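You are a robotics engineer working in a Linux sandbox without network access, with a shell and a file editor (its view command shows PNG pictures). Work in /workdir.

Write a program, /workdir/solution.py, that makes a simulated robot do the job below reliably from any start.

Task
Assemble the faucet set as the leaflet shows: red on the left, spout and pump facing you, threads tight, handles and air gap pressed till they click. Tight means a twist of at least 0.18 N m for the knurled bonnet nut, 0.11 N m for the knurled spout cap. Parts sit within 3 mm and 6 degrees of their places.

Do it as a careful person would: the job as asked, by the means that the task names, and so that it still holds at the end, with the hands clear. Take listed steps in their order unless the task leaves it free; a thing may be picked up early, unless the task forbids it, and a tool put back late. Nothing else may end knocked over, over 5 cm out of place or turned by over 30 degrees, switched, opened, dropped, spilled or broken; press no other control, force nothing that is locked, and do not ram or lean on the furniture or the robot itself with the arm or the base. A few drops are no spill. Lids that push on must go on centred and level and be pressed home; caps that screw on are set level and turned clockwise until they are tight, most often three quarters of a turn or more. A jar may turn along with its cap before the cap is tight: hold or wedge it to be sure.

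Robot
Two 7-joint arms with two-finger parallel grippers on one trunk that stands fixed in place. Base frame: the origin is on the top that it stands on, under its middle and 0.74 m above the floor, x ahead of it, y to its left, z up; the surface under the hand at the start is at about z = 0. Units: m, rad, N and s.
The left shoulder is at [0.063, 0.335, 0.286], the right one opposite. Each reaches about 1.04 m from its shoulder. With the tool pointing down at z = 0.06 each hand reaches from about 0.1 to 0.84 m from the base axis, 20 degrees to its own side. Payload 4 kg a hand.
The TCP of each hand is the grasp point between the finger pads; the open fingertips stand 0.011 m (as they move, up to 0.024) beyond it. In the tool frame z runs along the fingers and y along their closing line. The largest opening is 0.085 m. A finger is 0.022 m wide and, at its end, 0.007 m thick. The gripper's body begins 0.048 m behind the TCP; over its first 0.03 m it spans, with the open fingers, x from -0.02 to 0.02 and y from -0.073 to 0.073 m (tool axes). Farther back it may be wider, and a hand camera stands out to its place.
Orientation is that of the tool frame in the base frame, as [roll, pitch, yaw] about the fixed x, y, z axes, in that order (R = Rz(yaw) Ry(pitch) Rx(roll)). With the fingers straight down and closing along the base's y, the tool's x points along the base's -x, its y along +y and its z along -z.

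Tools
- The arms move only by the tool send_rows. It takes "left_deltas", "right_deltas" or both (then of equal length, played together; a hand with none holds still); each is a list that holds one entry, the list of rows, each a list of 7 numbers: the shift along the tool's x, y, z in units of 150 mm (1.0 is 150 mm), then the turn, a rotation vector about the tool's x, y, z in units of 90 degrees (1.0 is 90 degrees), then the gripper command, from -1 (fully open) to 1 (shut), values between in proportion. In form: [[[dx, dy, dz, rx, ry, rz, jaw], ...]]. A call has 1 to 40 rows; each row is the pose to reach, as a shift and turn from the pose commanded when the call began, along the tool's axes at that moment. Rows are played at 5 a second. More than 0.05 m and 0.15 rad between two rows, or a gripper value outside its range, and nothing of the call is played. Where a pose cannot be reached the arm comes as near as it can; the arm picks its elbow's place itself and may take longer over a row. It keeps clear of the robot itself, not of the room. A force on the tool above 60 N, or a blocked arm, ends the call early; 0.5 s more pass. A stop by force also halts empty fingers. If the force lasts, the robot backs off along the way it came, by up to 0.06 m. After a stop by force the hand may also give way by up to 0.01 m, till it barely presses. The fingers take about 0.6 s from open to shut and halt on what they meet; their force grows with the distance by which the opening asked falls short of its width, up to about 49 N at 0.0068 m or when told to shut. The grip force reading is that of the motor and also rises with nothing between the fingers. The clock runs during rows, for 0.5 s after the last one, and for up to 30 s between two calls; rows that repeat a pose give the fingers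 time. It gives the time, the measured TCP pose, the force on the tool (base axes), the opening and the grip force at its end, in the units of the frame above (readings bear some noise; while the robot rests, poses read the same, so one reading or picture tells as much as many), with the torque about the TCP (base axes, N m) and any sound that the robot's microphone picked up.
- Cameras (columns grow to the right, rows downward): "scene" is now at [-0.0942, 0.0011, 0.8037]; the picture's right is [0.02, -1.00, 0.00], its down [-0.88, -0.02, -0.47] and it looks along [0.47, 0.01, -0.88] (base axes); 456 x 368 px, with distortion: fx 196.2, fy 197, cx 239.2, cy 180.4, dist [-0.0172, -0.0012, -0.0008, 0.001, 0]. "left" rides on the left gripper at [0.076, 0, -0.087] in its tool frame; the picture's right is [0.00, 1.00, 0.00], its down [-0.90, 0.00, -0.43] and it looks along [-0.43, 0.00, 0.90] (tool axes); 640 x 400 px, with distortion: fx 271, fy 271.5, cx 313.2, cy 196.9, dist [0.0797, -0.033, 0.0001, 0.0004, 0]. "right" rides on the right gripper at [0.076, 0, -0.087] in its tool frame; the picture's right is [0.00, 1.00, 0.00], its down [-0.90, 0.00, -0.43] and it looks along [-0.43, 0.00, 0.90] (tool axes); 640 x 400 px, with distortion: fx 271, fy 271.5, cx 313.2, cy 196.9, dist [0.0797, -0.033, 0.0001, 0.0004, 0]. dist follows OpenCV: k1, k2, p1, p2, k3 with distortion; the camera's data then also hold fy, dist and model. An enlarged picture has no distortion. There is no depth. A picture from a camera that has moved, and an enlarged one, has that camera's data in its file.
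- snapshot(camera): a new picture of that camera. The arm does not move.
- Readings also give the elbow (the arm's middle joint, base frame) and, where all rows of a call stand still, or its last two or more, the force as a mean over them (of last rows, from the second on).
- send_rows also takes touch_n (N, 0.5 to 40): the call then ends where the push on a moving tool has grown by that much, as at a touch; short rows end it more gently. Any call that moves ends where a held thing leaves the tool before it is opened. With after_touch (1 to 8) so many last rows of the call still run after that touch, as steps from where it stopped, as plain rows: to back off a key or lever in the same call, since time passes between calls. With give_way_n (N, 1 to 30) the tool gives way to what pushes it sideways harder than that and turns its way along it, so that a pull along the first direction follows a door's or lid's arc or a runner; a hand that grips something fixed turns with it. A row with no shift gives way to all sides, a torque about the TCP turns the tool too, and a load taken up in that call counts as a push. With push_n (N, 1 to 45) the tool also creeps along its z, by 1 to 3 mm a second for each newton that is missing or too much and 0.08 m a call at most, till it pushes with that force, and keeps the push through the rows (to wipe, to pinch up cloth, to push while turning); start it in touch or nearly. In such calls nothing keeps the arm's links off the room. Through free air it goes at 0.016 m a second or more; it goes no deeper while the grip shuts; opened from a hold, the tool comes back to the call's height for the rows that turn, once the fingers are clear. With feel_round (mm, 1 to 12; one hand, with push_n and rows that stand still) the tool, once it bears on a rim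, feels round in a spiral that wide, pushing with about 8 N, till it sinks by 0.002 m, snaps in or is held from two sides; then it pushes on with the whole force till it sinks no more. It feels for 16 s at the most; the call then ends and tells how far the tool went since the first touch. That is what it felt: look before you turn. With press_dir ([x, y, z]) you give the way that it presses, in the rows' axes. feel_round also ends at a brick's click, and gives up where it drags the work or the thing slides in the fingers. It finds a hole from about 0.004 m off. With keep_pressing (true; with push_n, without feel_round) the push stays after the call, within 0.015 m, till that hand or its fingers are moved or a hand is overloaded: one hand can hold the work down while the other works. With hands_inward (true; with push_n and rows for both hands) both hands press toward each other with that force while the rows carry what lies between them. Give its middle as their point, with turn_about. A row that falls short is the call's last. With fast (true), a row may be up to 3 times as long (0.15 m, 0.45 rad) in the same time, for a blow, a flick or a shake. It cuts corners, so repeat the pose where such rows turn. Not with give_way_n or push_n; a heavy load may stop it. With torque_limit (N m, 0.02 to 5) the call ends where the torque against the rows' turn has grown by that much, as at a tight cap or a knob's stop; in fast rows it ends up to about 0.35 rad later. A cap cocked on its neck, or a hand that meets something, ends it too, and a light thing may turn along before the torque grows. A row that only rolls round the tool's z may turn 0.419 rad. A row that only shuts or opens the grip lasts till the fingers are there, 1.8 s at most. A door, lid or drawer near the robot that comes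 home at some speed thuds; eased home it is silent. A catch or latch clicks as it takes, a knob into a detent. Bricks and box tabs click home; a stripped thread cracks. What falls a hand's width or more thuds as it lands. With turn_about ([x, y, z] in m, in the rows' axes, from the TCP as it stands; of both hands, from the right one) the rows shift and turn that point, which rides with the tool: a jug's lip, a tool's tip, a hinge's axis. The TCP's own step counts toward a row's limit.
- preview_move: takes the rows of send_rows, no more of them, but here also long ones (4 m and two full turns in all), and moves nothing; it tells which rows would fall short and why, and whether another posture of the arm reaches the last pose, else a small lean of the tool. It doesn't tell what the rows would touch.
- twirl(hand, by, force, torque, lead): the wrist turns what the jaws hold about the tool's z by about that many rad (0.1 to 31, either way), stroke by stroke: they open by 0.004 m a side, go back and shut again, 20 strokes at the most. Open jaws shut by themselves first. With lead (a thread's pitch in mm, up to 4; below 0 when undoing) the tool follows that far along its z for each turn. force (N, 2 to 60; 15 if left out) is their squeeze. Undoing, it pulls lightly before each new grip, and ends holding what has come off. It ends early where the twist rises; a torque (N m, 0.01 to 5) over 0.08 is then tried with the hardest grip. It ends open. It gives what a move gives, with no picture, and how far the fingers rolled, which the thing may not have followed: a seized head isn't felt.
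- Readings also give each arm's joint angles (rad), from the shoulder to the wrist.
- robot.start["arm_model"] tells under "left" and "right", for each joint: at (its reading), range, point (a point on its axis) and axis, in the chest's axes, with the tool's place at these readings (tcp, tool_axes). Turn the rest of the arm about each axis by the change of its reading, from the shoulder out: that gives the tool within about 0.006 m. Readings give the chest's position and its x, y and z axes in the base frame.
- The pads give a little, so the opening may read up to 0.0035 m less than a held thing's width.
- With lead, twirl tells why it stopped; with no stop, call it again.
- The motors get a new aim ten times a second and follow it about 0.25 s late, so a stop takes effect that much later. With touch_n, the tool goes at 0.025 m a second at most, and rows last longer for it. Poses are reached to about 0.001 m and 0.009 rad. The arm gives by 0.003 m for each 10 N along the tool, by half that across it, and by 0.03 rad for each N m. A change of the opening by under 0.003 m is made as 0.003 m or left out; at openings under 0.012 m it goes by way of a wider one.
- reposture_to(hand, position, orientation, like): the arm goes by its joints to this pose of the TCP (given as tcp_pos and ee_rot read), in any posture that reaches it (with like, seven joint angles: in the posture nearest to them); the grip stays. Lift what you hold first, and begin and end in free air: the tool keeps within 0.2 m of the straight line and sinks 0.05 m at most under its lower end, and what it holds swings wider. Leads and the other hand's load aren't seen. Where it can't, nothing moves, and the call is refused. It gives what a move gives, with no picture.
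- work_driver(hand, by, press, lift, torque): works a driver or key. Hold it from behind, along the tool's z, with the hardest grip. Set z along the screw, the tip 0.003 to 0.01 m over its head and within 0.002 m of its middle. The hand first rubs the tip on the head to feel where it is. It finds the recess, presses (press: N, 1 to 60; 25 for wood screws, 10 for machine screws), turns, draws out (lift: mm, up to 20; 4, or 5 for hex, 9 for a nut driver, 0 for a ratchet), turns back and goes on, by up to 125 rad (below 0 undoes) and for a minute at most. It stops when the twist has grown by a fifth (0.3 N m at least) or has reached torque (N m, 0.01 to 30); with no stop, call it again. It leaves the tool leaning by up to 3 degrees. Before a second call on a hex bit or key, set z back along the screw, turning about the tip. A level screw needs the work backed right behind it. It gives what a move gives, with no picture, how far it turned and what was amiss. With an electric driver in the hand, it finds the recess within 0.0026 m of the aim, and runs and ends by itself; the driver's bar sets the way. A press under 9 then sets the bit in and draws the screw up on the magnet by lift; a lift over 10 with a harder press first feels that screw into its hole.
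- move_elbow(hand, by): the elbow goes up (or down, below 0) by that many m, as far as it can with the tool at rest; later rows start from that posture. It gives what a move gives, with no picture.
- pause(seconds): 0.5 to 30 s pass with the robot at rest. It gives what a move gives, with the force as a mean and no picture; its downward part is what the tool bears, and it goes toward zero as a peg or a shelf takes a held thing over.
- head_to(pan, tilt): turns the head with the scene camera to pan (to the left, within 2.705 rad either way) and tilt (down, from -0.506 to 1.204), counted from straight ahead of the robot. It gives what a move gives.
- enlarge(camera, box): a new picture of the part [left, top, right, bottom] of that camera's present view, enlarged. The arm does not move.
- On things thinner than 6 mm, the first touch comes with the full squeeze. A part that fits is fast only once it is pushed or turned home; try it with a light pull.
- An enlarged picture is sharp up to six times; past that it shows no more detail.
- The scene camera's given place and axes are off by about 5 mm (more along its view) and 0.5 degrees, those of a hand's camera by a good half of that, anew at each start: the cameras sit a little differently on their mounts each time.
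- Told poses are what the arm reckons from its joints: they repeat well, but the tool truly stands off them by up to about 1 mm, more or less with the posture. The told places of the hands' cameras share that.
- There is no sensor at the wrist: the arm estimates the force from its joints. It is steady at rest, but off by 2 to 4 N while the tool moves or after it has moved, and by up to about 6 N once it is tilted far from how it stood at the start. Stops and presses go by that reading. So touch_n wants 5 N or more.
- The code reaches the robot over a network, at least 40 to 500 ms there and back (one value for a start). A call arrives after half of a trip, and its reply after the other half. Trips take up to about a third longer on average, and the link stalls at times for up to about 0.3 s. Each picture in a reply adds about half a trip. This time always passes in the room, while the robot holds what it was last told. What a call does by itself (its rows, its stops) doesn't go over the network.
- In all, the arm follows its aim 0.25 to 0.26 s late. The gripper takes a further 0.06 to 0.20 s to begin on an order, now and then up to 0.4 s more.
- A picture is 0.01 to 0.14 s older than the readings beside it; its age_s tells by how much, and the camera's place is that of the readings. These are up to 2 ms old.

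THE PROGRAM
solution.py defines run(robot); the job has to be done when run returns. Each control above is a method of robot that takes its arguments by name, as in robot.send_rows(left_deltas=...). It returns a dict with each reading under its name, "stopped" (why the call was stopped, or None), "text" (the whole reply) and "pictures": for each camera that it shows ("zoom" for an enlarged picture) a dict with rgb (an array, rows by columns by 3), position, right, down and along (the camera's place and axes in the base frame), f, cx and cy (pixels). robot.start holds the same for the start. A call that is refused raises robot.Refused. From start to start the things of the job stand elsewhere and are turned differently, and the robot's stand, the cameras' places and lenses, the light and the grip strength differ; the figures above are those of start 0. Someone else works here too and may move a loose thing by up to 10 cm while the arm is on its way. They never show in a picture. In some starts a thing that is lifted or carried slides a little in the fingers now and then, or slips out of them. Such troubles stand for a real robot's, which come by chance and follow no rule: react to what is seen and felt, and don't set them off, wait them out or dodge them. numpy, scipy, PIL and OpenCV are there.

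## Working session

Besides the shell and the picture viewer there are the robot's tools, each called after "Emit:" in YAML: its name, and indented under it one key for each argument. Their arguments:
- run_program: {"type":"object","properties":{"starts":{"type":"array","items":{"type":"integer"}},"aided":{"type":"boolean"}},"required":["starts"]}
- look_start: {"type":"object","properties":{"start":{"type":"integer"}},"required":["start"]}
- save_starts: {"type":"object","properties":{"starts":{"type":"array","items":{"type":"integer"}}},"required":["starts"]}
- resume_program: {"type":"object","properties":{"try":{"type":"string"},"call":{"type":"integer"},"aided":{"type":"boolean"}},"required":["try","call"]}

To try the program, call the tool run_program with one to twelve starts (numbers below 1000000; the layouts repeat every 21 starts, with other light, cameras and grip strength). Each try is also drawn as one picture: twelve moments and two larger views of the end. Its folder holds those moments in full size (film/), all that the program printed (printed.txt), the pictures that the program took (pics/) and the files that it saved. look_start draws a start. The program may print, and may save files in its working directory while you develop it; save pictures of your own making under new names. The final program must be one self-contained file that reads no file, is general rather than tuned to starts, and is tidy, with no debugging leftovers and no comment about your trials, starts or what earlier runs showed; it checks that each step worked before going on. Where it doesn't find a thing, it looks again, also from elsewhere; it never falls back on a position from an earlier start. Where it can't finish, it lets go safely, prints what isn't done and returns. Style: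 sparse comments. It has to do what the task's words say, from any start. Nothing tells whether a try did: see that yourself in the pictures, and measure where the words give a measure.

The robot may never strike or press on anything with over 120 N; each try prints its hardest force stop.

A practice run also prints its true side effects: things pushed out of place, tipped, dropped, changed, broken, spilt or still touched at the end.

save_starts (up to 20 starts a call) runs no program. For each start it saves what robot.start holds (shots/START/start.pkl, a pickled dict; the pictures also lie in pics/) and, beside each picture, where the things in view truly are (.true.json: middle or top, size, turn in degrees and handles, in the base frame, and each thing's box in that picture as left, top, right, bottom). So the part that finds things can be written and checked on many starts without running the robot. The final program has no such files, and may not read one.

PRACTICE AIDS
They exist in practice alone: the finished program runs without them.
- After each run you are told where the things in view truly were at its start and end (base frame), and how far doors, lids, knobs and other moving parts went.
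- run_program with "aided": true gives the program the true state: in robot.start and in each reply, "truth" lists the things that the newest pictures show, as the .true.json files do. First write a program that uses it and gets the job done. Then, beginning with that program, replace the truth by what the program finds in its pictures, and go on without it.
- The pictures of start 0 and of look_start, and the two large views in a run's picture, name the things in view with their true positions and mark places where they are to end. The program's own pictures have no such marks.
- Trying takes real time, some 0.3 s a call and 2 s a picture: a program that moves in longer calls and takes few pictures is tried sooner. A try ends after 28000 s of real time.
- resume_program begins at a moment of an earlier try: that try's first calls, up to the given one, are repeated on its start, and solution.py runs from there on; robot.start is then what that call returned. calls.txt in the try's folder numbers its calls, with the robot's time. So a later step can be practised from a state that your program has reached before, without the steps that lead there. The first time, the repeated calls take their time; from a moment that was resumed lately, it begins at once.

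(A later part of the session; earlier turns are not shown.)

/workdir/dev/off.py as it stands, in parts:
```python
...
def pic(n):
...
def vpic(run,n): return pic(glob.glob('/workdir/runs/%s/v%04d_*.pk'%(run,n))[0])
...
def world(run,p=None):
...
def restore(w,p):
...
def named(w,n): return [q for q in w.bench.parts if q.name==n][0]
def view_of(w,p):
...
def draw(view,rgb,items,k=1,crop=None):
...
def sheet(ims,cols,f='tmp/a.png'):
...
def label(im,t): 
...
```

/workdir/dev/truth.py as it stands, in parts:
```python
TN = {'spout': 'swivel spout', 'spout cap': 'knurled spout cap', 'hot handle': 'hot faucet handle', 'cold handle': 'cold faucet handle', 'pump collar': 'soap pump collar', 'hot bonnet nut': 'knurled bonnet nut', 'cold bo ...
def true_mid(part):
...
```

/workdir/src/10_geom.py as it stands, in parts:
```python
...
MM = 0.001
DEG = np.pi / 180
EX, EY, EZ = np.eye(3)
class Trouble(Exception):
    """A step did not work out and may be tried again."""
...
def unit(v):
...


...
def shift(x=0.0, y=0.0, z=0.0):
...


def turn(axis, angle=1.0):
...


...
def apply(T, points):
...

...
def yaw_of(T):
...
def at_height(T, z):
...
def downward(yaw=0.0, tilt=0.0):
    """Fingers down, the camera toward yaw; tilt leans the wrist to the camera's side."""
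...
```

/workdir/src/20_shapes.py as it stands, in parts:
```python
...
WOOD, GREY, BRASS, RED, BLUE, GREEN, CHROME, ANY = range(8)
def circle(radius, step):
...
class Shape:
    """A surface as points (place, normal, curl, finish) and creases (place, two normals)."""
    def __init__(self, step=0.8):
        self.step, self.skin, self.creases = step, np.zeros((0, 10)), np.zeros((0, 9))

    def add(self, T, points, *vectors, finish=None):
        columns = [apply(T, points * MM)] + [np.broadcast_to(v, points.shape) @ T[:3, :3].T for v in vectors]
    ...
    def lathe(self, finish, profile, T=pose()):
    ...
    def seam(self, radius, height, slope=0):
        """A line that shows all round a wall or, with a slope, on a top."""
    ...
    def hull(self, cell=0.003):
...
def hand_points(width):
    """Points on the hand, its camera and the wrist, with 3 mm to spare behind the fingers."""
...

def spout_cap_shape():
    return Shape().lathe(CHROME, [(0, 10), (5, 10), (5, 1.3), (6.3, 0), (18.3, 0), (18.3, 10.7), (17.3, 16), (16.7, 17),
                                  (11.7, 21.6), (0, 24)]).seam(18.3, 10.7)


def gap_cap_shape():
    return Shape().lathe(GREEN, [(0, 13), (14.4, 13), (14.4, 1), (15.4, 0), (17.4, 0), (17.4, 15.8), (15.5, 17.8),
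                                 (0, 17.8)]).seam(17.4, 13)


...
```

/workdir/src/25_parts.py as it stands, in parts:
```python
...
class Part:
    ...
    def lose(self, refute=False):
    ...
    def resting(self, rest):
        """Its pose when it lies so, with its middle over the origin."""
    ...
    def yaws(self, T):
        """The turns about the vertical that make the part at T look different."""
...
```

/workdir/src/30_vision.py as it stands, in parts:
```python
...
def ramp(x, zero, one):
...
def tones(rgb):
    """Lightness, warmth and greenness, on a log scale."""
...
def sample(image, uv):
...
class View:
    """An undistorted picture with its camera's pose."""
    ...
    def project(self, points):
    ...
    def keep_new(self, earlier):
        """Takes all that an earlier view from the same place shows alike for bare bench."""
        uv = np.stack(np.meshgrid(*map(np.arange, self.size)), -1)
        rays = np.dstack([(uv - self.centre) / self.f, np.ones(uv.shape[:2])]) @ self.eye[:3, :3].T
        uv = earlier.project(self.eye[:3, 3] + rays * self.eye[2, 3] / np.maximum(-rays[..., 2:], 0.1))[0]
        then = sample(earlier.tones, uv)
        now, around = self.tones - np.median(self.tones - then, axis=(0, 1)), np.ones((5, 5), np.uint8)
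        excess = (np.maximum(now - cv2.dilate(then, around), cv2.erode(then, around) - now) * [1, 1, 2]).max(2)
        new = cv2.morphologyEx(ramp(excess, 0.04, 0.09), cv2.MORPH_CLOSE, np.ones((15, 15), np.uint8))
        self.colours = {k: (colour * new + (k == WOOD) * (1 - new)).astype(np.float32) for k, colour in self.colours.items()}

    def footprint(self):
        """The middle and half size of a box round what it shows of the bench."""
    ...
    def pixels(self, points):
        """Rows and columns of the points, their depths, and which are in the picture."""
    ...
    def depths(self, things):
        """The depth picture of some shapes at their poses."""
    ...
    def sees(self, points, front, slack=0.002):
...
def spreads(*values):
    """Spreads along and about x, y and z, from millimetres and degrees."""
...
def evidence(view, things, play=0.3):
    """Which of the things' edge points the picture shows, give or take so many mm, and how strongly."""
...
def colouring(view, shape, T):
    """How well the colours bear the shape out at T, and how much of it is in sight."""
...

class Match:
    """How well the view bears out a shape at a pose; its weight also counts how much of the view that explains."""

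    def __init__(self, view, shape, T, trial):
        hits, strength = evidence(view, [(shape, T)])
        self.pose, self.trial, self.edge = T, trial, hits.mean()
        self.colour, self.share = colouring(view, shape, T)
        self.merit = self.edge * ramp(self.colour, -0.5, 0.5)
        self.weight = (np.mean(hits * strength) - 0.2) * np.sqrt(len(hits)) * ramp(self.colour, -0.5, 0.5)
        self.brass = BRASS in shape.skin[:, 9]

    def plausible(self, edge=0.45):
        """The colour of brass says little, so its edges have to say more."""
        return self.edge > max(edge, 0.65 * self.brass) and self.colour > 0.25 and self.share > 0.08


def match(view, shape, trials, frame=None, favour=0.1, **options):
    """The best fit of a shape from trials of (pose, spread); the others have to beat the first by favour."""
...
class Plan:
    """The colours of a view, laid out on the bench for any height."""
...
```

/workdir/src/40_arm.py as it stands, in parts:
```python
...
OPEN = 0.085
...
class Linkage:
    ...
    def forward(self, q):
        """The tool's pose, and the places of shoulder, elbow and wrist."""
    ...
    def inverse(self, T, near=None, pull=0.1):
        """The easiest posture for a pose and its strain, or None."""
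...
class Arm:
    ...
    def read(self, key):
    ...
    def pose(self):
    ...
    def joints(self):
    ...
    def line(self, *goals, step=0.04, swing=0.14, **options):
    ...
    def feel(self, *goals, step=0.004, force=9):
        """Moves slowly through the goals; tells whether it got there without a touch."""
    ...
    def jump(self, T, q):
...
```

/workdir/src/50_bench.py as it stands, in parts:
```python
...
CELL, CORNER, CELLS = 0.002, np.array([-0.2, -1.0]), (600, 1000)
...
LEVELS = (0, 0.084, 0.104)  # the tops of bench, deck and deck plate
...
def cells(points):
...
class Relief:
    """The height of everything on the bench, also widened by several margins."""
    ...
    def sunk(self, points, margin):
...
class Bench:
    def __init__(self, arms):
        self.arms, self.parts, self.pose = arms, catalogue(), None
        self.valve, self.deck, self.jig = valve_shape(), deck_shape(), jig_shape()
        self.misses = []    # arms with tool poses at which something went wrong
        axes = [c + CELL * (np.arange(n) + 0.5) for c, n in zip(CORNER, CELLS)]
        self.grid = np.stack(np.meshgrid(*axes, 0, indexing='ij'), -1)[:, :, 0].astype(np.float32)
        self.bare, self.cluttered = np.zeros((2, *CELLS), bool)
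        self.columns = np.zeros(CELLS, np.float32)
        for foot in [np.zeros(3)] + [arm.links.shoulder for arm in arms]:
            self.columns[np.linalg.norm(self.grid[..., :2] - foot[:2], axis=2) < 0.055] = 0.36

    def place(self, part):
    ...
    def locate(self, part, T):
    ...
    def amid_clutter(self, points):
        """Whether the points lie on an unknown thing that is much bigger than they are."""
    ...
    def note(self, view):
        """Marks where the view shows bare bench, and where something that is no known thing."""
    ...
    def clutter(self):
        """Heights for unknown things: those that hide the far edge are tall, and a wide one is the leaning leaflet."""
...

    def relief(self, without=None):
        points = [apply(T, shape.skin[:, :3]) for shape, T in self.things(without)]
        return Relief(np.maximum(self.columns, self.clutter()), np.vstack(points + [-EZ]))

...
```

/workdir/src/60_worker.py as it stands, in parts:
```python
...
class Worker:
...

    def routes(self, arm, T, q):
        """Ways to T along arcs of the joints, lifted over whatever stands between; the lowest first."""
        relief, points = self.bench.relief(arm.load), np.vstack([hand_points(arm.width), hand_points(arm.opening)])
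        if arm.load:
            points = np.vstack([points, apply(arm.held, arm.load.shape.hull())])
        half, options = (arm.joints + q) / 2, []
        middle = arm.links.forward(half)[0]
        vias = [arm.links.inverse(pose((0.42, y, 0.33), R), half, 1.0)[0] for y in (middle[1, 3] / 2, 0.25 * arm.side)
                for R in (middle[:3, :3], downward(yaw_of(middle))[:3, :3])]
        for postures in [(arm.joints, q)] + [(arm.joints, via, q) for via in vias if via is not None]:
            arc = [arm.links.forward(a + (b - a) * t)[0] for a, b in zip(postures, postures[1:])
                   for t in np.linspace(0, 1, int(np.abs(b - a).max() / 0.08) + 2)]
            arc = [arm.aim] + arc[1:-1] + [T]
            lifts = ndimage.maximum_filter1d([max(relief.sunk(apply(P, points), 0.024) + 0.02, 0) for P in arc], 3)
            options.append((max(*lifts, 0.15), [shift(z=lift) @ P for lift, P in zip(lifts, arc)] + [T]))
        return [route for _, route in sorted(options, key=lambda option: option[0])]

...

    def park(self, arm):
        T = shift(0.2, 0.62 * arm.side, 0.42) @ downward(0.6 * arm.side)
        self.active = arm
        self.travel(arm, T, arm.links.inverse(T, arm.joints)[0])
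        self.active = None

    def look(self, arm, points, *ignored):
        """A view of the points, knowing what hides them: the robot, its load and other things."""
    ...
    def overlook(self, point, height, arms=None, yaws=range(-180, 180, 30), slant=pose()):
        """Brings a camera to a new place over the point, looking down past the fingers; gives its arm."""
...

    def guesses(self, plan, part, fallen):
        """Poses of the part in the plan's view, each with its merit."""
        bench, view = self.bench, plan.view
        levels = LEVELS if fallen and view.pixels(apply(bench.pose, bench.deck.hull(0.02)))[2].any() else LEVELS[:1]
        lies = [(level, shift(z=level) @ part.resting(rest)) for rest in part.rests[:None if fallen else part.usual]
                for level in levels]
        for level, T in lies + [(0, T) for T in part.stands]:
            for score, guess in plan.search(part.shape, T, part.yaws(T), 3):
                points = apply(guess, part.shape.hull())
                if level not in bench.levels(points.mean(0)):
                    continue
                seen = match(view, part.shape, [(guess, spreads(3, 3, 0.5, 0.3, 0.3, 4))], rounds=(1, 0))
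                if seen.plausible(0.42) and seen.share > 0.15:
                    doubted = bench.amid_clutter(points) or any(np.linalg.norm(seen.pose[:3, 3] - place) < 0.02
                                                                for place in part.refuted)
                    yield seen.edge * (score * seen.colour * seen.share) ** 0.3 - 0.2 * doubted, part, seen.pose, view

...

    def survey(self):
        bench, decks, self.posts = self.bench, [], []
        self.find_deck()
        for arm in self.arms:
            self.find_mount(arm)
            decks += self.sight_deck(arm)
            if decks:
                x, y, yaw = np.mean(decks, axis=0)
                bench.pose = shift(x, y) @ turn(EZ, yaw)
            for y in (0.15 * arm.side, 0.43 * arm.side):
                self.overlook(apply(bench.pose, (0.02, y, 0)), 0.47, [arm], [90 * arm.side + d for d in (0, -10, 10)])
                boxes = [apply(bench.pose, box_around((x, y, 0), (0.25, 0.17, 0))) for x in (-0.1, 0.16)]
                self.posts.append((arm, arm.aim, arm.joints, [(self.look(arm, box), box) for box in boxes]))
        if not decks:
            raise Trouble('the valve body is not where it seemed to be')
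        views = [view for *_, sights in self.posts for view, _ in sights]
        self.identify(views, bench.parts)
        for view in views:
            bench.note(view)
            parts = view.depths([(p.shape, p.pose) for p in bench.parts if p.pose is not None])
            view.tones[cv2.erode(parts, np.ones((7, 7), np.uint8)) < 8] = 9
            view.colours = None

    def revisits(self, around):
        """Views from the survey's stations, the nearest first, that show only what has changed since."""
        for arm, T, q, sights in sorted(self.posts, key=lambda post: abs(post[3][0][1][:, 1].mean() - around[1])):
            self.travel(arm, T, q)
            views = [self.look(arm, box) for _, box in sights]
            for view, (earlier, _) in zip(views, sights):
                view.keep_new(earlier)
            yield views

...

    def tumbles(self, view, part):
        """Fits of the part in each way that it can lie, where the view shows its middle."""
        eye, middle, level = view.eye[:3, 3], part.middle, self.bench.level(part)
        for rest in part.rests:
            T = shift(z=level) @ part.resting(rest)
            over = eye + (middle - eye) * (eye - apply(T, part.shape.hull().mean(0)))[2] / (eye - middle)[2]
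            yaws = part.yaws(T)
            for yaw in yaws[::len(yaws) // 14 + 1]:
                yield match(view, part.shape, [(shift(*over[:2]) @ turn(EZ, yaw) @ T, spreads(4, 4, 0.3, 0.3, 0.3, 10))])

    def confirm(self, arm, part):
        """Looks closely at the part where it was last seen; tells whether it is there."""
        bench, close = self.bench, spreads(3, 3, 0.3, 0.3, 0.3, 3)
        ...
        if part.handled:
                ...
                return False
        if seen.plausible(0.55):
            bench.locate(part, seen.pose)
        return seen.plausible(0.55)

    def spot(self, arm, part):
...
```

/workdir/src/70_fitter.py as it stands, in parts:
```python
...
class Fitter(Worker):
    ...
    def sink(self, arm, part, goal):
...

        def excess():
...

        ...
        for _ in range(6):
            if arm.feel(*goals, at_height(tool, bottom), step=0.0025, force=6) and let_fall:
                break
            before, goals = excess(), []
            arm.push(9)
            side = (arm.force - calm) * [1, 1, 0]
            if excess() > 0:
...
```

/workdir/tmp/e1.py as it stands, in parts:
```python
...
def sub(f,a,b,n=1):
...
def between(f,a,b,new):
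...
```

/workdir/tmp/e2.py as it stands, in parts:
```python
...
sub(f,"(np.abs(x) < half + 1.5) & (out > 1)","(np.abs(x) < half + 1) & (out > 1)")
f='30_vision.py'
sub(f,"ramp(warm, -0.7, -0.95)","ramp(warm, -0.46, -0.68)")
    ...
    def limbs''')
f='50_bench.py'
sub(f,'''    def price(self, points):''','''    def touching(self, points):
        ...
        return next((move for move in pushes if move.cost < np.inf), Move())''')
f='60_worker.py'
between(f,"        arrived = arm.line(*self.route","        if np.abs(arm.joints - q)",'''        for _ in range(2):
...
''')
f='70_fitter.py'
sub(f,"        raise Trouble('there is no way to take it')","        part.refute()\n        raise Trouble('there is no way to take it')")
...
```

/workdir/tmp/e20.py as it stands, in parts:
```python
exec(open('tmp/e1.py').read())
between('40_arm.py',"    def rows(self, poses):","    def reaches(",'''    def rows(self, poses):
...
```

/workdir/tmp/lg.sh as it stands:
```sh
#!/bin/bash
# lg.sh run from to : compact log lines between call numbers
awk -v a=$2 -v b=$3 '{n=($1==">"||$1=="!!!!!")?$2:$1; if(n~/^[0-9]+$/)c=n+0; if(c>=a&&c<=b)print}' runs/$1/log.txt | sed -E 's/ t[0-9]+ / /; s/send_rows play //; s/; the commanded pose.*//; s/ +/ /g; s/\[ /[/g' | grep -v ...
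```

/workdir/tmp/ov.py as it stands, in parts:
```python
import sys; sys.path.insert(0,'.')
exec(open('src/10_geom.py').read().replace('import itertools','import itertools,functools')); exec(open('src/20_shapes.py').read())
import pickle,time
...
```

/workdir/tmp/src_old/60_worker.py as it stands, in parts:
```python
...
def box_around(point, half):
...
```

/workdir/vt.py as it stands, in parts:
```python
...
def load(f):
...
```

```bash
cd /workdir; cat > tmp/v17.py <<'E'
exec(open('dev/off.py').read())
D=pickle.load(open('tmp/e0.pk','rb'))+pickle.load(open('tmp/e1.pk','rb')); ims=[]
L=[d for d in D if d[1]=='spout cap' and d[6]>.25 and ((d[2]>7 and 2.3<d[8]) or (d[2]<7 and d[8]<2.9))]
print(len(L))
for d in sorted(L,key=lambda d:(d[2]<7,-d[8]))[:54]:
    p=pic(d[0]); run=d[0].split('/')[1]; w=world(run,p); v=view_of(w,p)
    ims.append(label(draw(v,p['rgb'],[(named(w,'spout cap').shape,d[9])],crop=160),'%s %.2f %.1f z%.0f'%('T' if d[2]<7 else 'F',d[5],d[8],d[9][2,3]/MM)))
sheet(ims,9)
E
python3 tmp/v17.py
```

```text
52
```

View /workdir/tmp/a.png

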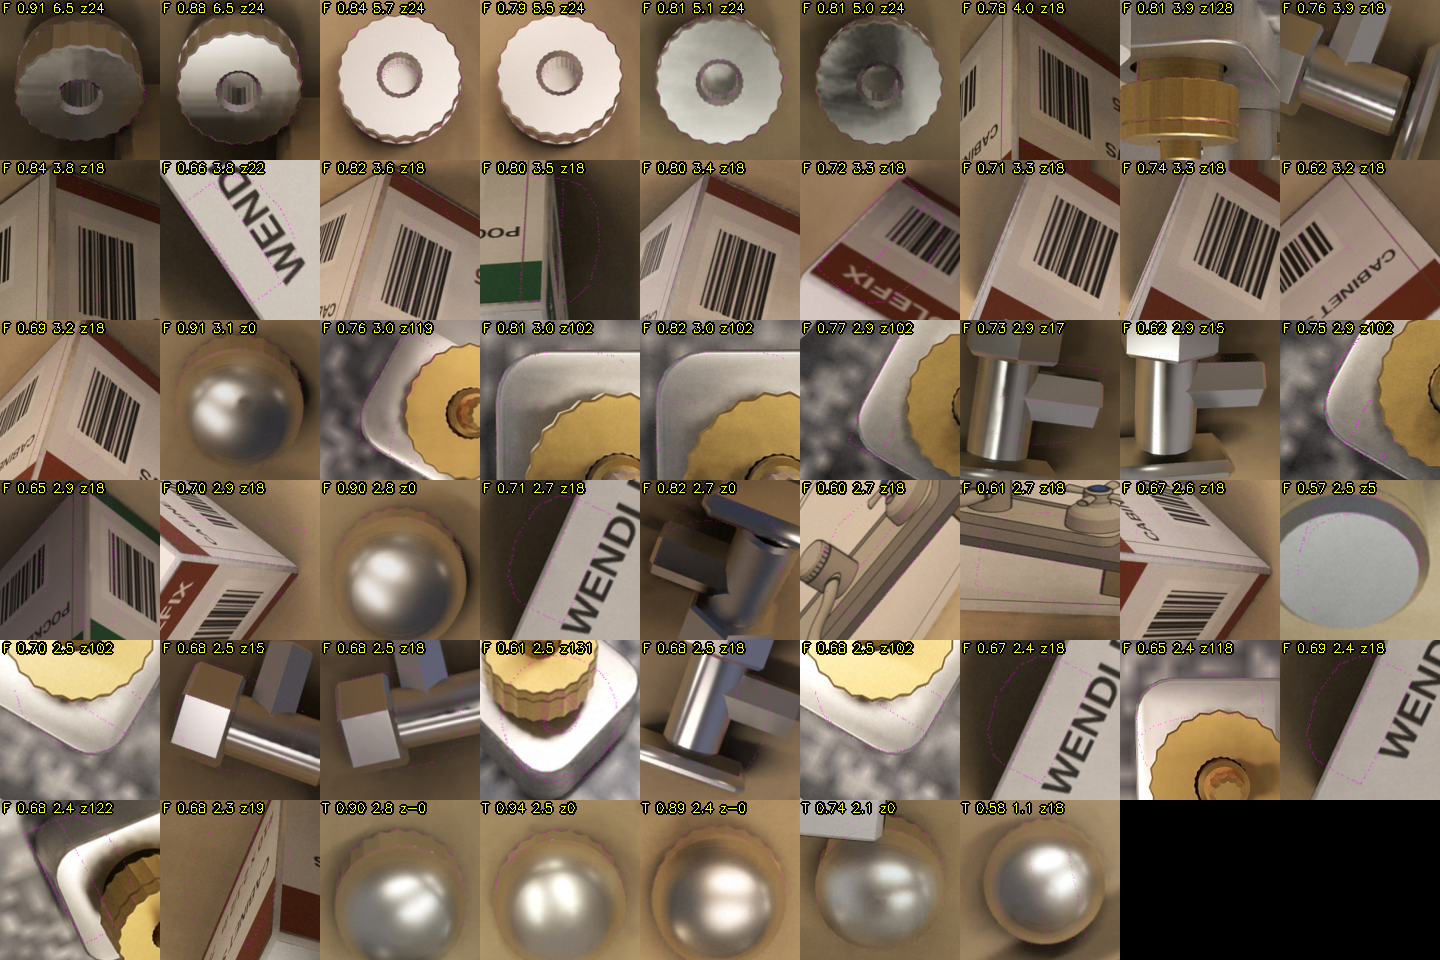

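```bash
cd /workdir; cat > tmp/e21.py <<'E'
exec(open('tmp/e1.py').read())
sub('20_shapes.py',"        self.step, self.skin, self.creases = step, np.zeros((0, 10)), np.zeros((0, 9))\n",
"        self.step, self.skin, self.creases = step, np.zeros((0, 10)), np.zeros((0, 9))\n        self.dome = None        # points on a polished top that is round about the origin\n")
between('20_shapes.py',"def spout_cap_shape","def gap_cap_shape",'''def spout_cap_shape():
    shape = Shape().lathe(CHROME, [(0, 10), (5, 10), (5, 1.3), (6.3, 0), (18.3, 0), (18.3, 10.7), (17.3, 16), (16.7, 17),
                                   (11.7, 21.6), (0, 24)]).seam(18.3, 10.7)
    shape.dome = shape.skin[shape.skin[:, 2] > 0.0125, :3]
    return shape


''')
between('30_vision.py',"class Match:","    def plausible(",'''def gloss(view, shape, T):
    """How much the shape's dome looks like a mirror ball under a light from above."""
    points = apply(T, shape.dome)
    normals, ray = unit(points - T[:3, 3]), unit(points - view.eye[:3, 3])
    facing = -(normals * ray).sum(1)
    seen = (facing > 0.3) & view.sees(points, view.front)
    lightness = view.tones[view.pixels(points[seen])[0]][:, 0]
    if seen.sum() < 30 or lightness.std() < 0.1:
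        return 0.0
    lights = unit(EZ + np.vstack([0 * EZ] + [slant * circle(1, 0.7) for slant in (0.3, 0.6, 1)]))
    mirrored = (ray + 2 * facing[:, None] * normals)[seen]
    return ramp(np.corrcoef(lightness, np.exp(3 * lights @ mirrored.T))[0, 1:].max(), 0.55, 0.8)


class Match:
    """How well the view bears out a shape at a pose; its weight also counts how much of the view that explains."""

    def __init__(self, view, shape, T, trial):
        hits, strength = evidence(view, [(shape, T)])
        self.pose, self.trial, self.edge = T, trial, hits.mean()
        self.colour, self.share = colouring(view, shape, T)
        self.merit = self.edge * ramp(self.colour, -0.5, 0.5)
        self.weight = (np.mean(hits * strength) - 0.2) * np.sqrt(len(hits)) * ramp(self.colour, -0.5, 0.5)
        self.likeness, self.brass = self.edge, BRASS in shape.skin[:, 9]
        if shape.dome is not None and T[2, 2] > 0.9:
            shine = gloss(view, shape, T)
            self.likeness, self.weight = 0.4 * self.edge + 0.6 * shine, self.weight + 4 * shine

''')
sub('30_vision.py','''        then = sample(earlier.tones, uv)
        now, around = self.tones - np.median(self.tones - then, axis=(0, 1)), np.ones((5, 5), np.uint8)
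''','''        now, then = (tone - cv2.GaussianBlur(tone, (0, 0), 5) * np.float32([1, 0, 0])
                     for tone in (self.tones, sample(earlier.tones, uv)))
        now, around = now - np.median(now - then, axis=(0, 1)), np.ones((5, 5), np.uint8)
''')
between('60_worker.py',"    def routes(","    def park(",'''    def lifted(self, arm, arcs):
        """The arcs, lifted over whatever stands in their way; first those that keep low and off the robot's columns."""
        relief, options = self.bench.relief(arm.load, columns=False), []
        hand = np.vstack([hand_points(arm.width), hand_points(arm.opening)])
        load = apply(arm.held, arm.load.shape.hull()) if arm.load else np.zeros((0, 3))
        for arc in arcs:
            lifts = [max(relief.sunk(apply(T, np.vstack([hand, load])), 0.024) + 0.02, 0) for T in arc]
            route = [shift(z=lift) @ T for lift, T in zip(ndimage.maximum_filter1d(lifts, 3), arc)]
            brushes = sum(self.bench.body.sunk(apply(T, hand), 0.024) > 0 for T in route)
            strikes = sum(self.bench.body.sunk(apply(T, load), 0.008) > 0 for T in route)
            options.append((max(*lifts, 0.15) + 0.03 * brushes + strikes, route))
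        return [route for _, route in sorted(options, key=lambda option: option[0])]

    def routes(self, arm, T, q):
        """Ways to T along arcs of the joints."""
        half = (arm.joints + q) / 2
        middle = arm.links.forward(half)[0]
        vias = [arm.links.inverse(pose((0.42, y, 0.33), R), half, 1.0)[0] for y in (middle[1, 3] / 2, 0.25 * arm.side)
                for R in (middle[:3, :3], downward(yaw_of(middle))[:3, :3])]
        arcs = [[arm.links.forward(a + (b - a) * t)[0] for a, b in zip(postures, postures[1:])
                 for t in np.linspace(0, 1, int(np.abs(b - a).max() / 0.08) + 2)]
                for postures in [(arm.joints, q)] + [(arm.joints, via, q) for via in vias if via is not None]]
        return [route + [T] for route in self.lifted(arm, [[arm.aim, *arc[1:-1], T] for arc in arcs])]

    def escapes(self, arm):
        """Short ways out of a corner, towards open space."""
        way = (0.42, 0.2 * arm.side, 0.42) - arm.aim[:3, 3]
        out = unit((arm.aim[:3, 3] - arm.links.shoulder) * [1, 1, 0])
        steps = [way * (0.45, 0.45, 0.8), 0.1 * out + 0.03 * EZ, 0.1 * EX + 0.03 * EZ, 0.1 * unit(way * [1, 1, 0]), 0.08 * EZ]
        return self.lifted(arm, [[pose(step * t) @ arm.aim for t in np.linspace(0, 1, 6)] for step in steps])

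    def travel(self, arm, T, q, opening=OPEN):
        def move(*poses, step=0.045):
            arrived = arm.line(*poses, step=step)
            if self.cell.reading['stopped']:
                raise Trouble('the arm met something on its way')
            return arrived

        if self.active not in (None, arm):
            self.park(self.active)
        self.active = arm
        move(*self.lifted(arm, [[arm.aim]])[0], step=0.03)
        if not arm.load:
            arm.opening = opening
        for _ in range(4):
            route = next(filter(arm.reaches, self.routes(arm, T, q)), None)
            if route and move(*route):
                break
            move(*next(filter(arm.reaches, self.escapes(arm)), [arm.aim]))
        else:
            if not (arm.jump(at_height(T, max(T[2, 3], 0.4)), q) and move(T)):
                raise Trouble('the arm did not get there')
        if np.abs(arm.joints - q).max() > 0.8:
            arm.jump(T, q)

''')
sub('50_bench.py','''        self.columns = np.zeros(CELLS, np.float32)
        for foot in [np.zeros(3)] + [arm.links.shoulder for arm in arms]:
            self.columns[np.linalg.norm(self.grid[..., :2] - foot[:2], axis=2) < 0.055] = 0.36
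''','''        feet = [np.zeros(3)] + [arm.links.shoulder for arm in arms]
        columns = np.any([np.linalg.norm(self.grid[..., :2] - foot[:2], axis=2) < 0.055 for foot in feet], axis=0)
        self.body = Relief(columns * np.float32(0.36), -EZ[None])
''')
sub('50_bench.py','''    def relief(self, without=None):''','''    def relief(self, without=None, columns=True):''')
sub('50_bench.py',"np.maximum(self.columns, self.clutter())","np.maximum(self.body.top * columns, self.clutter())")
between('60_worker.py',"    def guesses(","    def survey(",'''    def guesses(self, view, parts, fallen=False):
        """Poses of the parts in the view, each with its merit."""
        bench, plan, found = self.bench, Plan(view, *view.footprint()), []
        levels = LEVELS if fallen and view.pixels(apply(bench.pose, bench.deck.hull(0.02)))[2].any() else LEVELS[:1]
        lies = [(part, level, shift(z=level) @ part.resting(rest)) for part in parts
                for rest in part.rests[:None if fallen else part.usual] for level in levels]
        for part, level, T in lies + [(part, 0, T) for part in parts for T in part.stands]:
            for score, guess in plan.search(part.shape, T, part.yaws(T), 3):
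                points = apply(guess, part.shape.hull())
                if level not in bench.levels(points.mean(0)):
                    continue
                seen = match(view, part.shape, [(guess, spreads(3, 3, 0.5, 0.3, 0.3, 4))], rounds=(1, 0))
                if seen.plausible(0.42) and seen.share > 0.15:
                    refuted = any(np.linalg.norm(seen.pose[:3, 3] - place) < 0.025 for place in part.refuted)
                    doubt = 0.2 * (refuted or bench.amid_clutter(points)) + 0.1 * (level > 0)
                    found.append((seen.likeness * (score * seen.colour * seen.share) ** 0.3 - doubt, part, seen.pose, view))
        return found

    def identify(self, guesses, least=0.36):
        """Gives each part the best pose that no other explains better."""
        for merit, part, T, view in sorted(guesses, key=lambda guess: -guess[0]):
            if part.pose is None and merit > least:
                points, others = apply(T, part.shape.hull(0.006)), [p for p in self.bench.parts if p.pose is not None]
                covered = view.depths([(p.shape, p.pose) for p in others if not p.fitted])[view.pixels(points)[0]] < 8
                if covered.mean() < 0.6 and all((cKDTree(p.points(0.006)).query(points)[0] < 0.008).mean() < 0.25
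                                                for p in others):
                    self.bench.locate(part, T)

''')
sub('60_worker.py',"        self.identify(views, bench.parts)\n","        self.identify([guess for view in views for guess in self.guesses(view, bench.parts)])\n")
between('60_worker.py',"    def revisits(","    def tumbles(",'''    def revisits(self, parts, around):
        """Guesses from the survey's stations, the nearest first; fallen parts count only where something has changed."""
        for arm, T, q, sights in sorted(self.posts, key=lambda post: abs(post[3][0][1][:, 1].mean() - around[1])):
            self.travel(arm, T, q)
            found = []
            for earlier, box in sights:
                view = self.look(arm, box)
                found += self.guesses(view, parts)
                view.keep_new(earlier)
                found += self.guesses(view, parts, True)
            yield found

    def scans(self, parts, around):
        """Guesses from all over the bench and in under the deck, the likeliest places first."""
        bench = self.bench
        looks = [((x, y, 0), 0.44, 0, 0.18) for x in (-0.22, 0.04, 0.28) for y in (-0.45, -0.15, 0.15, 0.45)]
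        looks += [((0.04 * side, y, 0), 0.34, 42 * side, 0.12) for side in (-1, 1) for y in (-0.11, 0.11)]
        looks = [(apply(bench.pose, point), *rest) for point, *rest in looks]
        looks.sort(key=lambda look: bench.bare[cells(box_around(look[0], (0.08, 0.1, 0)))].mean() + abs(look[2])
                   if around is None else np.linalg.norm(look[0] - around))
        for point, height, slant, half in looks:
            with contextlib.suppress(Trouble):
                arm = self.overlook(point, height, slant=turn(bench.pose[:3, 1], slant * DEG))
                view = self.look(arm, box_around(point, (half, half, 0)))
                yield self.guesses(view, parts, True)
                bench.note(view)

    def seek(self, part):
        """Looks for the part, however it lies; a doubtful find counts only after a whole round."""
        part.lose()
        parts = [p for p in self.bench.parts if p.pose is None and (p is part or p.last is None)]
        for search in [self.revisits] * (part.last is not None) + [self.scans]:
            found = []
            for guesses in search(parts, part.last):
                found += guesses
                self.identify(found, 0.62)
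                if part.pose is not None:
                    return
            self.identify(found)
            if part.pose is not None:
                return
        raise Trouble(f'the {part.name} is nowhere to be seen')

''')
sub('60_worker.py','''        if seen.plausible(0.55):
            bench.locate(part, seen.pose)
        return seen.plausible(0.55)
''','''        if there := seen.plausible(0.5) and seen.weight > (4.2 if part.plain else 2.5):
            bench.locate(part, seen.pose)
        return there
''')
sub('70_fitter.py','''step=0.0025, force=6) and let_fall:
                break
''','''step=0.0025, force=6) and let_fall:
                arm.feel(shift(z=home - goal[2, 3]) @ arm.aim, step=0.0015, force=6)
                arm.line(shift(z=0.001) @ arm.aim)
                break
''')
E
python3 tmp/e21.py; grep -n "columns" src/*.py dev/*.py tmp/p*.py tmp/v11.py| grep -v "columns = \[" | cut -c1-150
cat > tmp/v18.py <<'E'
exec(open('dev/off.py').read())
# replay revisits
for run in sorted(glob.glob('runs/016_*'))[int(sys.argv[1])::2]:
    S=[pickle.load(open(f,'rb'))|{'file':f} for f in sorted(glob.glob(run+'/v*_survey.pk'))]
    fs=sorted(glob.glob(run+'/v*_revisits.pk')); seenk=set()
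    for f in fs:
        p=pic(f); e=min(S,key=lambda s:np.linalg.norm(s['eye']-p['eye'])+abs(s['cx']-p['cx'])/1000+abs(s['cy']-p['cy'])/1000)
        key=(p['job'],e['file'],str([np.round(t['centre'],2) for t in p['truth'] if t['name']==TN.get(p['job'],p['job'])]))
        if key in seenk: continue
        seenk.add(key)
        first=pickle.load(open(sorted(glob.glob(run+'/v*_confirm.pk'))[0],'rb'))
        w=world(run,first); ev=View(pic(e['file']),e['eye'],e['wood'])
        ev.tones[cv2.erode(ev.depths([(q.shape,q.pose) for q in w.bench.parts if q.pose is not None]),np.ones((7,7),np.uint8))<8]=9
        cl=[g for g in sorted(glob.glob(run+'/v*_confirm.pk')) if g<f][-1]; restore(w,pickle.load(open(cl,'rb'))); restore(w,p)
        v=view_of(w,p); part=named(w,p['job']); a=w.guesses(v,[part]); v.keep_new(ev); b=w.guesses(v,[part],True)
        l=[t for t in p['truth'] if t['name']==TN.get(part.name,part.name)]
        def fmt(G): return ' '.join('%s%.2f/z%.0f'%('T' if l and min(np.linalg.norm(apply(T,true_mid(part))-t['centre']) for t in l)<.015 else 'f',m,T[2,3]/MM) for m,_,T,_ in sorted(G,key=lambda g:-g[0])[:3] if m>.3)
        if l or fmt(a) or fmt(b): print(run[-2:],f[-16:-12],p['job'],[t['tilt'] for t in l],'|',fmt(a),'|',fmt(b),flush=True)
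E
(OMP_NUM_THREADS=1 python3 tmp/v18.py 0 > tmp/o0.txt 2>&1 & OMP_NUM_THREADS=1 python3 tmp/v18.py 1 > tmp/o1.txt 2>&1; wait); cat tmp/o0.txt tmp/o1.txt
```

```text
src/20_shapes.py:27:            self.creases = np.vstack([self.creases, np.hstack(columns)])
src/20_shapes.py:29:            self.skin = np.vstack([self.skin, np.column_stack(columns + [np.full(len(points), finish)])])
src/30_vision.py:78:        """Rows and columns of the points, their depths, and which are in the picture."""
src/50_bench.py:92:        columns = np.any([np.linalg.norm(self.grid[..., :2] - foot[:2], axis=2) < 0.055 for foot in feet], axis=0)
src/50_bench.py:93:        self.body = Relief(columns * np.float32(0.36), -EZ[None])
src/50_bench.py:162:    def relief(self, without=None, columns=True):
src/50_bench.py:164:        return Relief(np.maximum(self.body.top * columns, self.clutter()), np.vstack(points + [-EZ]))
src/60_worker.py:14:        """The arcs, lifted over whatever stands in their way; first those that keep low and off the robot's columns."""
src/60_worker.py:15:        relief, options = self.bench.relief(arm.load, columns=False), []
64 0647 pump collar [0] | T0.83/z-0 | T0.83/z-0 T0.55/z36 T0.43/z20
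64 0648 pump collar [0] | T0.86/z-0 | T0.86/z-0 T0.54/z36 T0.42/z12
68 0383 spout cap [0] |  | f0.38/z18
68 0384 spout cap [0] | T0.76/z0 | f0.42/z18
68 0892 spout cap [0] |  | f0.39/z102
68 0893 spout cap [0] |  | f0.42/z102
68 0900 spout cap [0] | f0.44/z0 | f0.44/z0 f0.41/z18 f0.39/z122
68 0901 spout cap [0] | f0.44/z0 | f0.44/z0 f0.41/z18 f0.38/z102
68 0905 spout cap [0] |  | f0.36/z18 f0.32/z24
68 0906 spout cap [0] | f0.32/z0 | f0.51/z18 f0.45/z18 f0.44/z18
73 0225 cold cartridge [82] | f0.40/z0 | T0.87/z10 T0.81/z10 T0.57/z21
73 0226 cold cartridge [82] | f0.33/z0 | f0.33/z0
73 0694 pump collar [0] | T0.82/z0 f0.39/z-0 f0.34/z-0 | T0.82/z0 f0.49/z20 f0.48/z20
73 0695 pump collar [0] | T0.78/z0 f0.38/z-0 f0.36/z-0 | T0.78/z0 f0.53/z20 f0.43/z12
73 0875 soap pump [91] | f0.51/z3 f0.49/z13 f0.47/z13 | f0.51/z3 f0.50/z13 f0.48/z13
73 0876 soap pump [91] | f0.46/z13 f0.45/z3 f0.43/z13 | f0.47/z13 f0.45/z13 f0.45/z3
73 1168 soap pump [9] | f0.43/z3 f0.40/z13 f0.33/z13 | T0.78/z3 f0.39/z3 f0.36/z3
73 1169 soap pump [9] | f0.41/z3 f0.40/z13 f0.37/z13 | T0.80/z3 T0.41/z3 f0.35/z97
73 1224 soap pump [9] | f0.47/z3 f0.44/z3 f0.33/z3 | f0.56/z3 f0.56/z3 f0.44/z3
73 1225 soap pump [9] | f0.50/z3 f0.47/z3 f0.44/z13 | f0.33/z97 f0.33/z3 f0.31/z3
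73 1333 soap pump [9] | f0.40/z13 f0.38/z3 f0.31/z3 | 
73 1334 soap pump [9] | f0.52/z13 f0.38/z3 | f0.36/z3 f0.31/z13 f0.30/z13
73 1596 soap pump [9] | f0.53/z13 f0.52/z3 f0.49/z3 | f0.43/z13 f0.42/z3 f0.40/z13
73 1597 soap pump [9] | f0.49/z3 | f0.46/z13 f0.45/z3 f0.41/z13
75 0403 spout cap [0] | T0.81/z0 f0.32/z0 | f0.43/z24 f0.32/z0
75 0404 spout cap [0] | T0.84/z0 f0.50/z-0 | f0.50/z-0 f0.44/z24
75 0443 spout cap [0] |  | f0.45/z102 f0.45/z104 f0.35/z122
75 0444 spout cap [0] |  | f0.43/z102 f0.31/z122
75 1014 spout cap [0] |  | f0.44/z102 f0.43/z122 f0.40/z102
75 1015 spout cap [0] |  | f0.48/z122 f0.39/z102 f0.33/z102
77 0270 hot bonnet nut [0, 0] | T0.84/z-0 | T0.84/z-0
77 0271 hot bonnet nut [0, 0] | T0.83/z-0 | T0.83/z-0
67 0176 hot cartridge [82] | f0.36/z0 | T0.76/z10 f0.41/z21 f0.36/z0
67 0177 hot cartridge [82] |  | T0.71/z10 f0.42/z10 f0.42/z21
67 0295 deck plate [0] | T0.60/z-0 f0.35/z-0 f0.34/z-0 | T0.60/z-0 f0.35/z-0 f0.34/z-0
67 0296 deck plate [0] | T0.53/z-0 f0.36/z-0 f0.35/z-0 | T0.53/z-0 f0.36/z-0 f0.35/z-0
69 0282 deck plate [0] | T0.80/z-0 f0.39/z0 f0.38/z-0 | T0.80/z-0 f0.40/z0 f0.38/z-0
69 0283 deck plate [0] | T0.71/z0 f0.39/z-0 | T0.71/z0 f0.38/z-0
74 0270 deck plate [0] | T0.49/z-0 | T0.49/z-0
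74 0271 deck plate [0] |  | 
74 0374 cold bonnet nut [0, 0] |  | T0.40/z18
74 0375 cold bonnet nut [0, 0] | T0.84/z0 | T0.84/z0
74 0480 spout cap [0] | T0.78/z0 | 
74 0481 spout cap [0] | T0.79/z0 | 
74 0485 spout cap [0] |  | f0.50/z84 f0.39/z102 f0.39/z102
74 0486 spout cap [0] |  | f0.49/z84 f0.42/z104 f0.41/z122
74 0493 spout cap [0] |  | f0.36/z102 f0.32/z18 f0.31/z104
74 0494 spout cap [0] |  | f0.42/z102 f0.40/z122 f0.36/z18
74 0685 spout cap [0] |  | f0.65/z18 f0.45/z18 f0.32/z24
74 0686 spout cap [0] |  | f0.62/z18 f0.44/z18 f0.38/z24
78 0210 deck plate [0] | T0.58/z-0 f0.33/z-0 | T0.58/z-0 f0.33/z-0
78 0211 deck plate [0] | T0.42/z-0 f0.31/z-0 | T0.42/z-0 f0.31/z-0
78 0441 spout cap [0] |  | f0.41/z102 f0.40/z102 f0.35/z18
78 0442 spout cap [0] |  | f0.44/z102 f0.40/z122 f0.36/z122
78 0559 spout cap [0] |  | 
78 0560 spout cap [0] |  | 
78 0814 spout cap [0] |  | f0.51/z102 f0.44/z122 f0.42/z104
78 0815 spout cap [0] |  | f0.52/z84 f0.51/z102 f0.38/z122
83 0319 hot bonnet nut [0, 0] |  | T0.37/z18
83 0320 hot bonnet nut [0, 0] | T0.41/z0 | T0.41/z0 T0.35/z18
83 0522 spout cap [0] | T0.87/z0 T0.86/z0 T0.85/z0 | f0.44/z104 f0.32/z84
83 0523 spout cap [0] | T0.85/z0 T0.83/z0 T0.83/z0 | f0.53/z104
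83 0543 spout cap [0] |  | f0.45/z18 f0.40/z122 f0.34/z102
83 0544 spout cap [0] |  | f0.44/z84 f0.44/z18 f0.41/z122
83 0613 spout cap [0] |  | f0.45/z18 f0.33/z18
83 0614 spout cap [0] |  | f0.43/z18 f0.36/z18
83 0621 spout cap [0] | T0.83/z0 T0.80/z0 T0.78/z0 | 
83 0622 spout cap [0] |  | 
```

```bash
cd /workdir; cat > tmp/s3.py <<'E'
exec(open('dev/off.py').read())
# crops round the true place of the job's part
ims=[]
for a in sys.argv[1:]:
    if 'start' in a: run=a; continue
    p=vpic(run,int(a)); w=world(run,p); v=view_of(w,p)
    for t in [t for t in p['truth'] if t['name']==TN.get(p['job'],p['job'])]:
        c,z=v.project(np.array(t['centre'])); h=int((max(t['size'])*.6+.05)*v.f/z)
        ims.append(label(cv2.resize(cv2.getRectSubPix(p['rgb'][:,:,::-1].copy(),(2*h,2*h),tuple(map(float,c))),(300,300)),run[-2:]+' '+a))
sheet(ims,min(5,len(ims)))
E
python3 tmp/s3.py 016_start78 441 442 559 560 016_start69 282 016_start74 270 016_start83 319 320 016_start73 875; tmp/lg.sh 016_start69 150 340 'preview_move|reposture' 150 | head -40
```

```text
152 survey hot cartridge [4.1 0.9 -0.2] lean 0/0 | cold cartridge [-0.6 4.7 -0.2] lean 0/0 | deck plate [3.3 -0.2 -0.2] lean 0/0 | hot bonnet nut [3.1
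===== hot cartridge real 223
160 confirm True like 0.99 0.91 1.00 #0 err[2.5 -0.4 -0.3] lean 0/0
164 confirm True like 0.99 0.93 1.00 #0 err[1.9 -0.5 -0.3] lean 0/0
164 approach left w14 open 28 tilt 15 cost 0.2 0.1 seats True at [297.3 449.6 58.1] slide [0. 0. 0.]
166 reach_in miss [-0.3 -0.4 -0.3]
170 load w13.6 moved [-0.1 0.6 0.2] [1.3 0.7 -0.6] like 0.98 0.97 0.75 #2 / 0.98 0.97 0.75 #0 err[1.5 -0.7 -0.5] lean 2/2
174 load w13.6 moved [-0.3 -0.8 -0.2] [0.2 -0.1 0.2] like 0.99 0.99 0.75 #1 err[0.4 -0.2 -0.7] lean 0/1
175 sight_place shift [0.2 -0.5 0.1] 0.70
178 load w13.6 moved [0. 0. 0.] [0. 0. 0.] like 1.00 1.00 0.76 #0 err[0.6 -0.4 -1.3] lean 0/1
179 sight_place shift [0.8 -0.5 0.1] 0.64
 feel went [-0.9 -0.3 -30.7] tip 126.4 foot 93.2 F [-2.6 2.2 5. ] [-32. -19. 10.]
 push went [0. 0. 0.] tip 126.4 foot 93.2 F [-3.5 2.6 9.5] [-28. -21. 10.]
182 load w13.6 moved [0. 0. 0.] [0. 0. 0.] like 0.99 1.00 0.49 #0 err[0.8 -0.9 -1. ] lean 0/0
182 sink True tilt 16 off [0.1 -0.5 -0.6] F [-3.5 2.6 9.5] TRUE [0. 100. 126.] yaw -41.0 tilt 0 z [0.094, 0.158]
185 inspect True like 0.99 1.00 0.76 #0 off [0.8 -1.1 -1.4] lean 0.6 yaw -59.7 TRUE [0. 100. 126.] yaw -41.0 tilt 0 z [0.094, 0.158]
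===== cold cartridge real 284
189 confirm True like 0.95 0.89 1.00 #0 err[1.3 1.3 -0.3] lean 0/0
193 confirm True like 0.96 0.99 0.76 #0 err[0.7 0.8 -0.2] lean 0/0
193 approach left w14 open 28 tilt 0 cost 0.8 0.8 seats True at [457.7 -100.2 56.1] slide [0. 0. 0.]
195 reach_in miss [0.3 0.2 -0.8]
199 load w14.0 moved [-0. 0.9 0.3] [0.9 -0. 0. ] like 0.99 0.99 0.64 #0 err[1.4 1.5 -0.1] lean 1/2
203 load w14.0 moved [-0.6 -0.8 0. ] [0.5 0.5 0. ] like 0.98 1.00 0.66 #1 err[0.9 1.5 -0.7] lean 1/0
204 sight_place shift [0.5 1.2 0.1] 0.64
207 load w14.0 moved [-0. 0. -0.] [0. 0. 0.] like 0.97 1.00 0.67 #0 err[0.2 1.2 -0.3] lean 0/1
208 sight_place shift [-0.2 0.8 0.1] 0.79
 feel went [-0.9 -0.3 -30.6] tip 124.4 foot 93.3 F [-1.7 0.4 3.5] [-13. -17. 7.]
 push went [0.1 0. 0. ] tip 124.4 foot 93.3 F [-2.9 2.1 9.8] [-16. -13. 7.]
211 load w14.0 moved [-0. 0. -0.] [0. 0. 0.] like 0.98 1.00 0.50 #0 err[1.2 0.8 -0.9] lean 0/0
211 sink True tilt 1 off [0.2 -0.1 -0.6] F [-2.9 2.1 9.8] TRUE [-1. -100. 126.] yaw 159.0 tilt 0 z [0.094, 0.158]
214 inspect True like 0.97 0.98 0.87 #0 off [1.1 1. -0.1] lean 0.6 yaw 45.3 TRUE [-1. -100. 126.] yaw 159.0 tilt 0 z [0.094, 0.158]
===== deck plate real 320
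218 confirm True like 0.85 0.95 0.99 #0 err[0.6 1.8 -0.1] lean 0/0
223 confirm True like 0.86 0.92 0.98 #0 err[0.5 0.3 -0.2] lean 0/0
228 confirm True like 0.94 0.96 1.00 #0 err[3. 0.7 -0.2] lean 0/0
232 confirm True like 0.96 0.91 1.00 #0 err[2.9 0.6 -0.4] lean 0/0
232 approach ASIDE hot handleleft w49 open 63 tilt 0 cost 0.8 0.0 seats False at [474.9 317.6 29.3] slide [0. 0. 0.]
234 reach_in miss [-0.1 -0. 0.5]
238 load w48.8 moved [0.2 1.3 0.4] [0.2 0.1 0. ] like 0.96 0.80 0.99 #0 err[2.7 0.3 0.4] lean 0/0
242 load w48.8 moved [-1.5 -0.6 -0.6] [-0.4 -0.1 -0.1] like 0.94 0.92 0.99 #1 err[-0.6 0.6 0.1] lean 0/0
```

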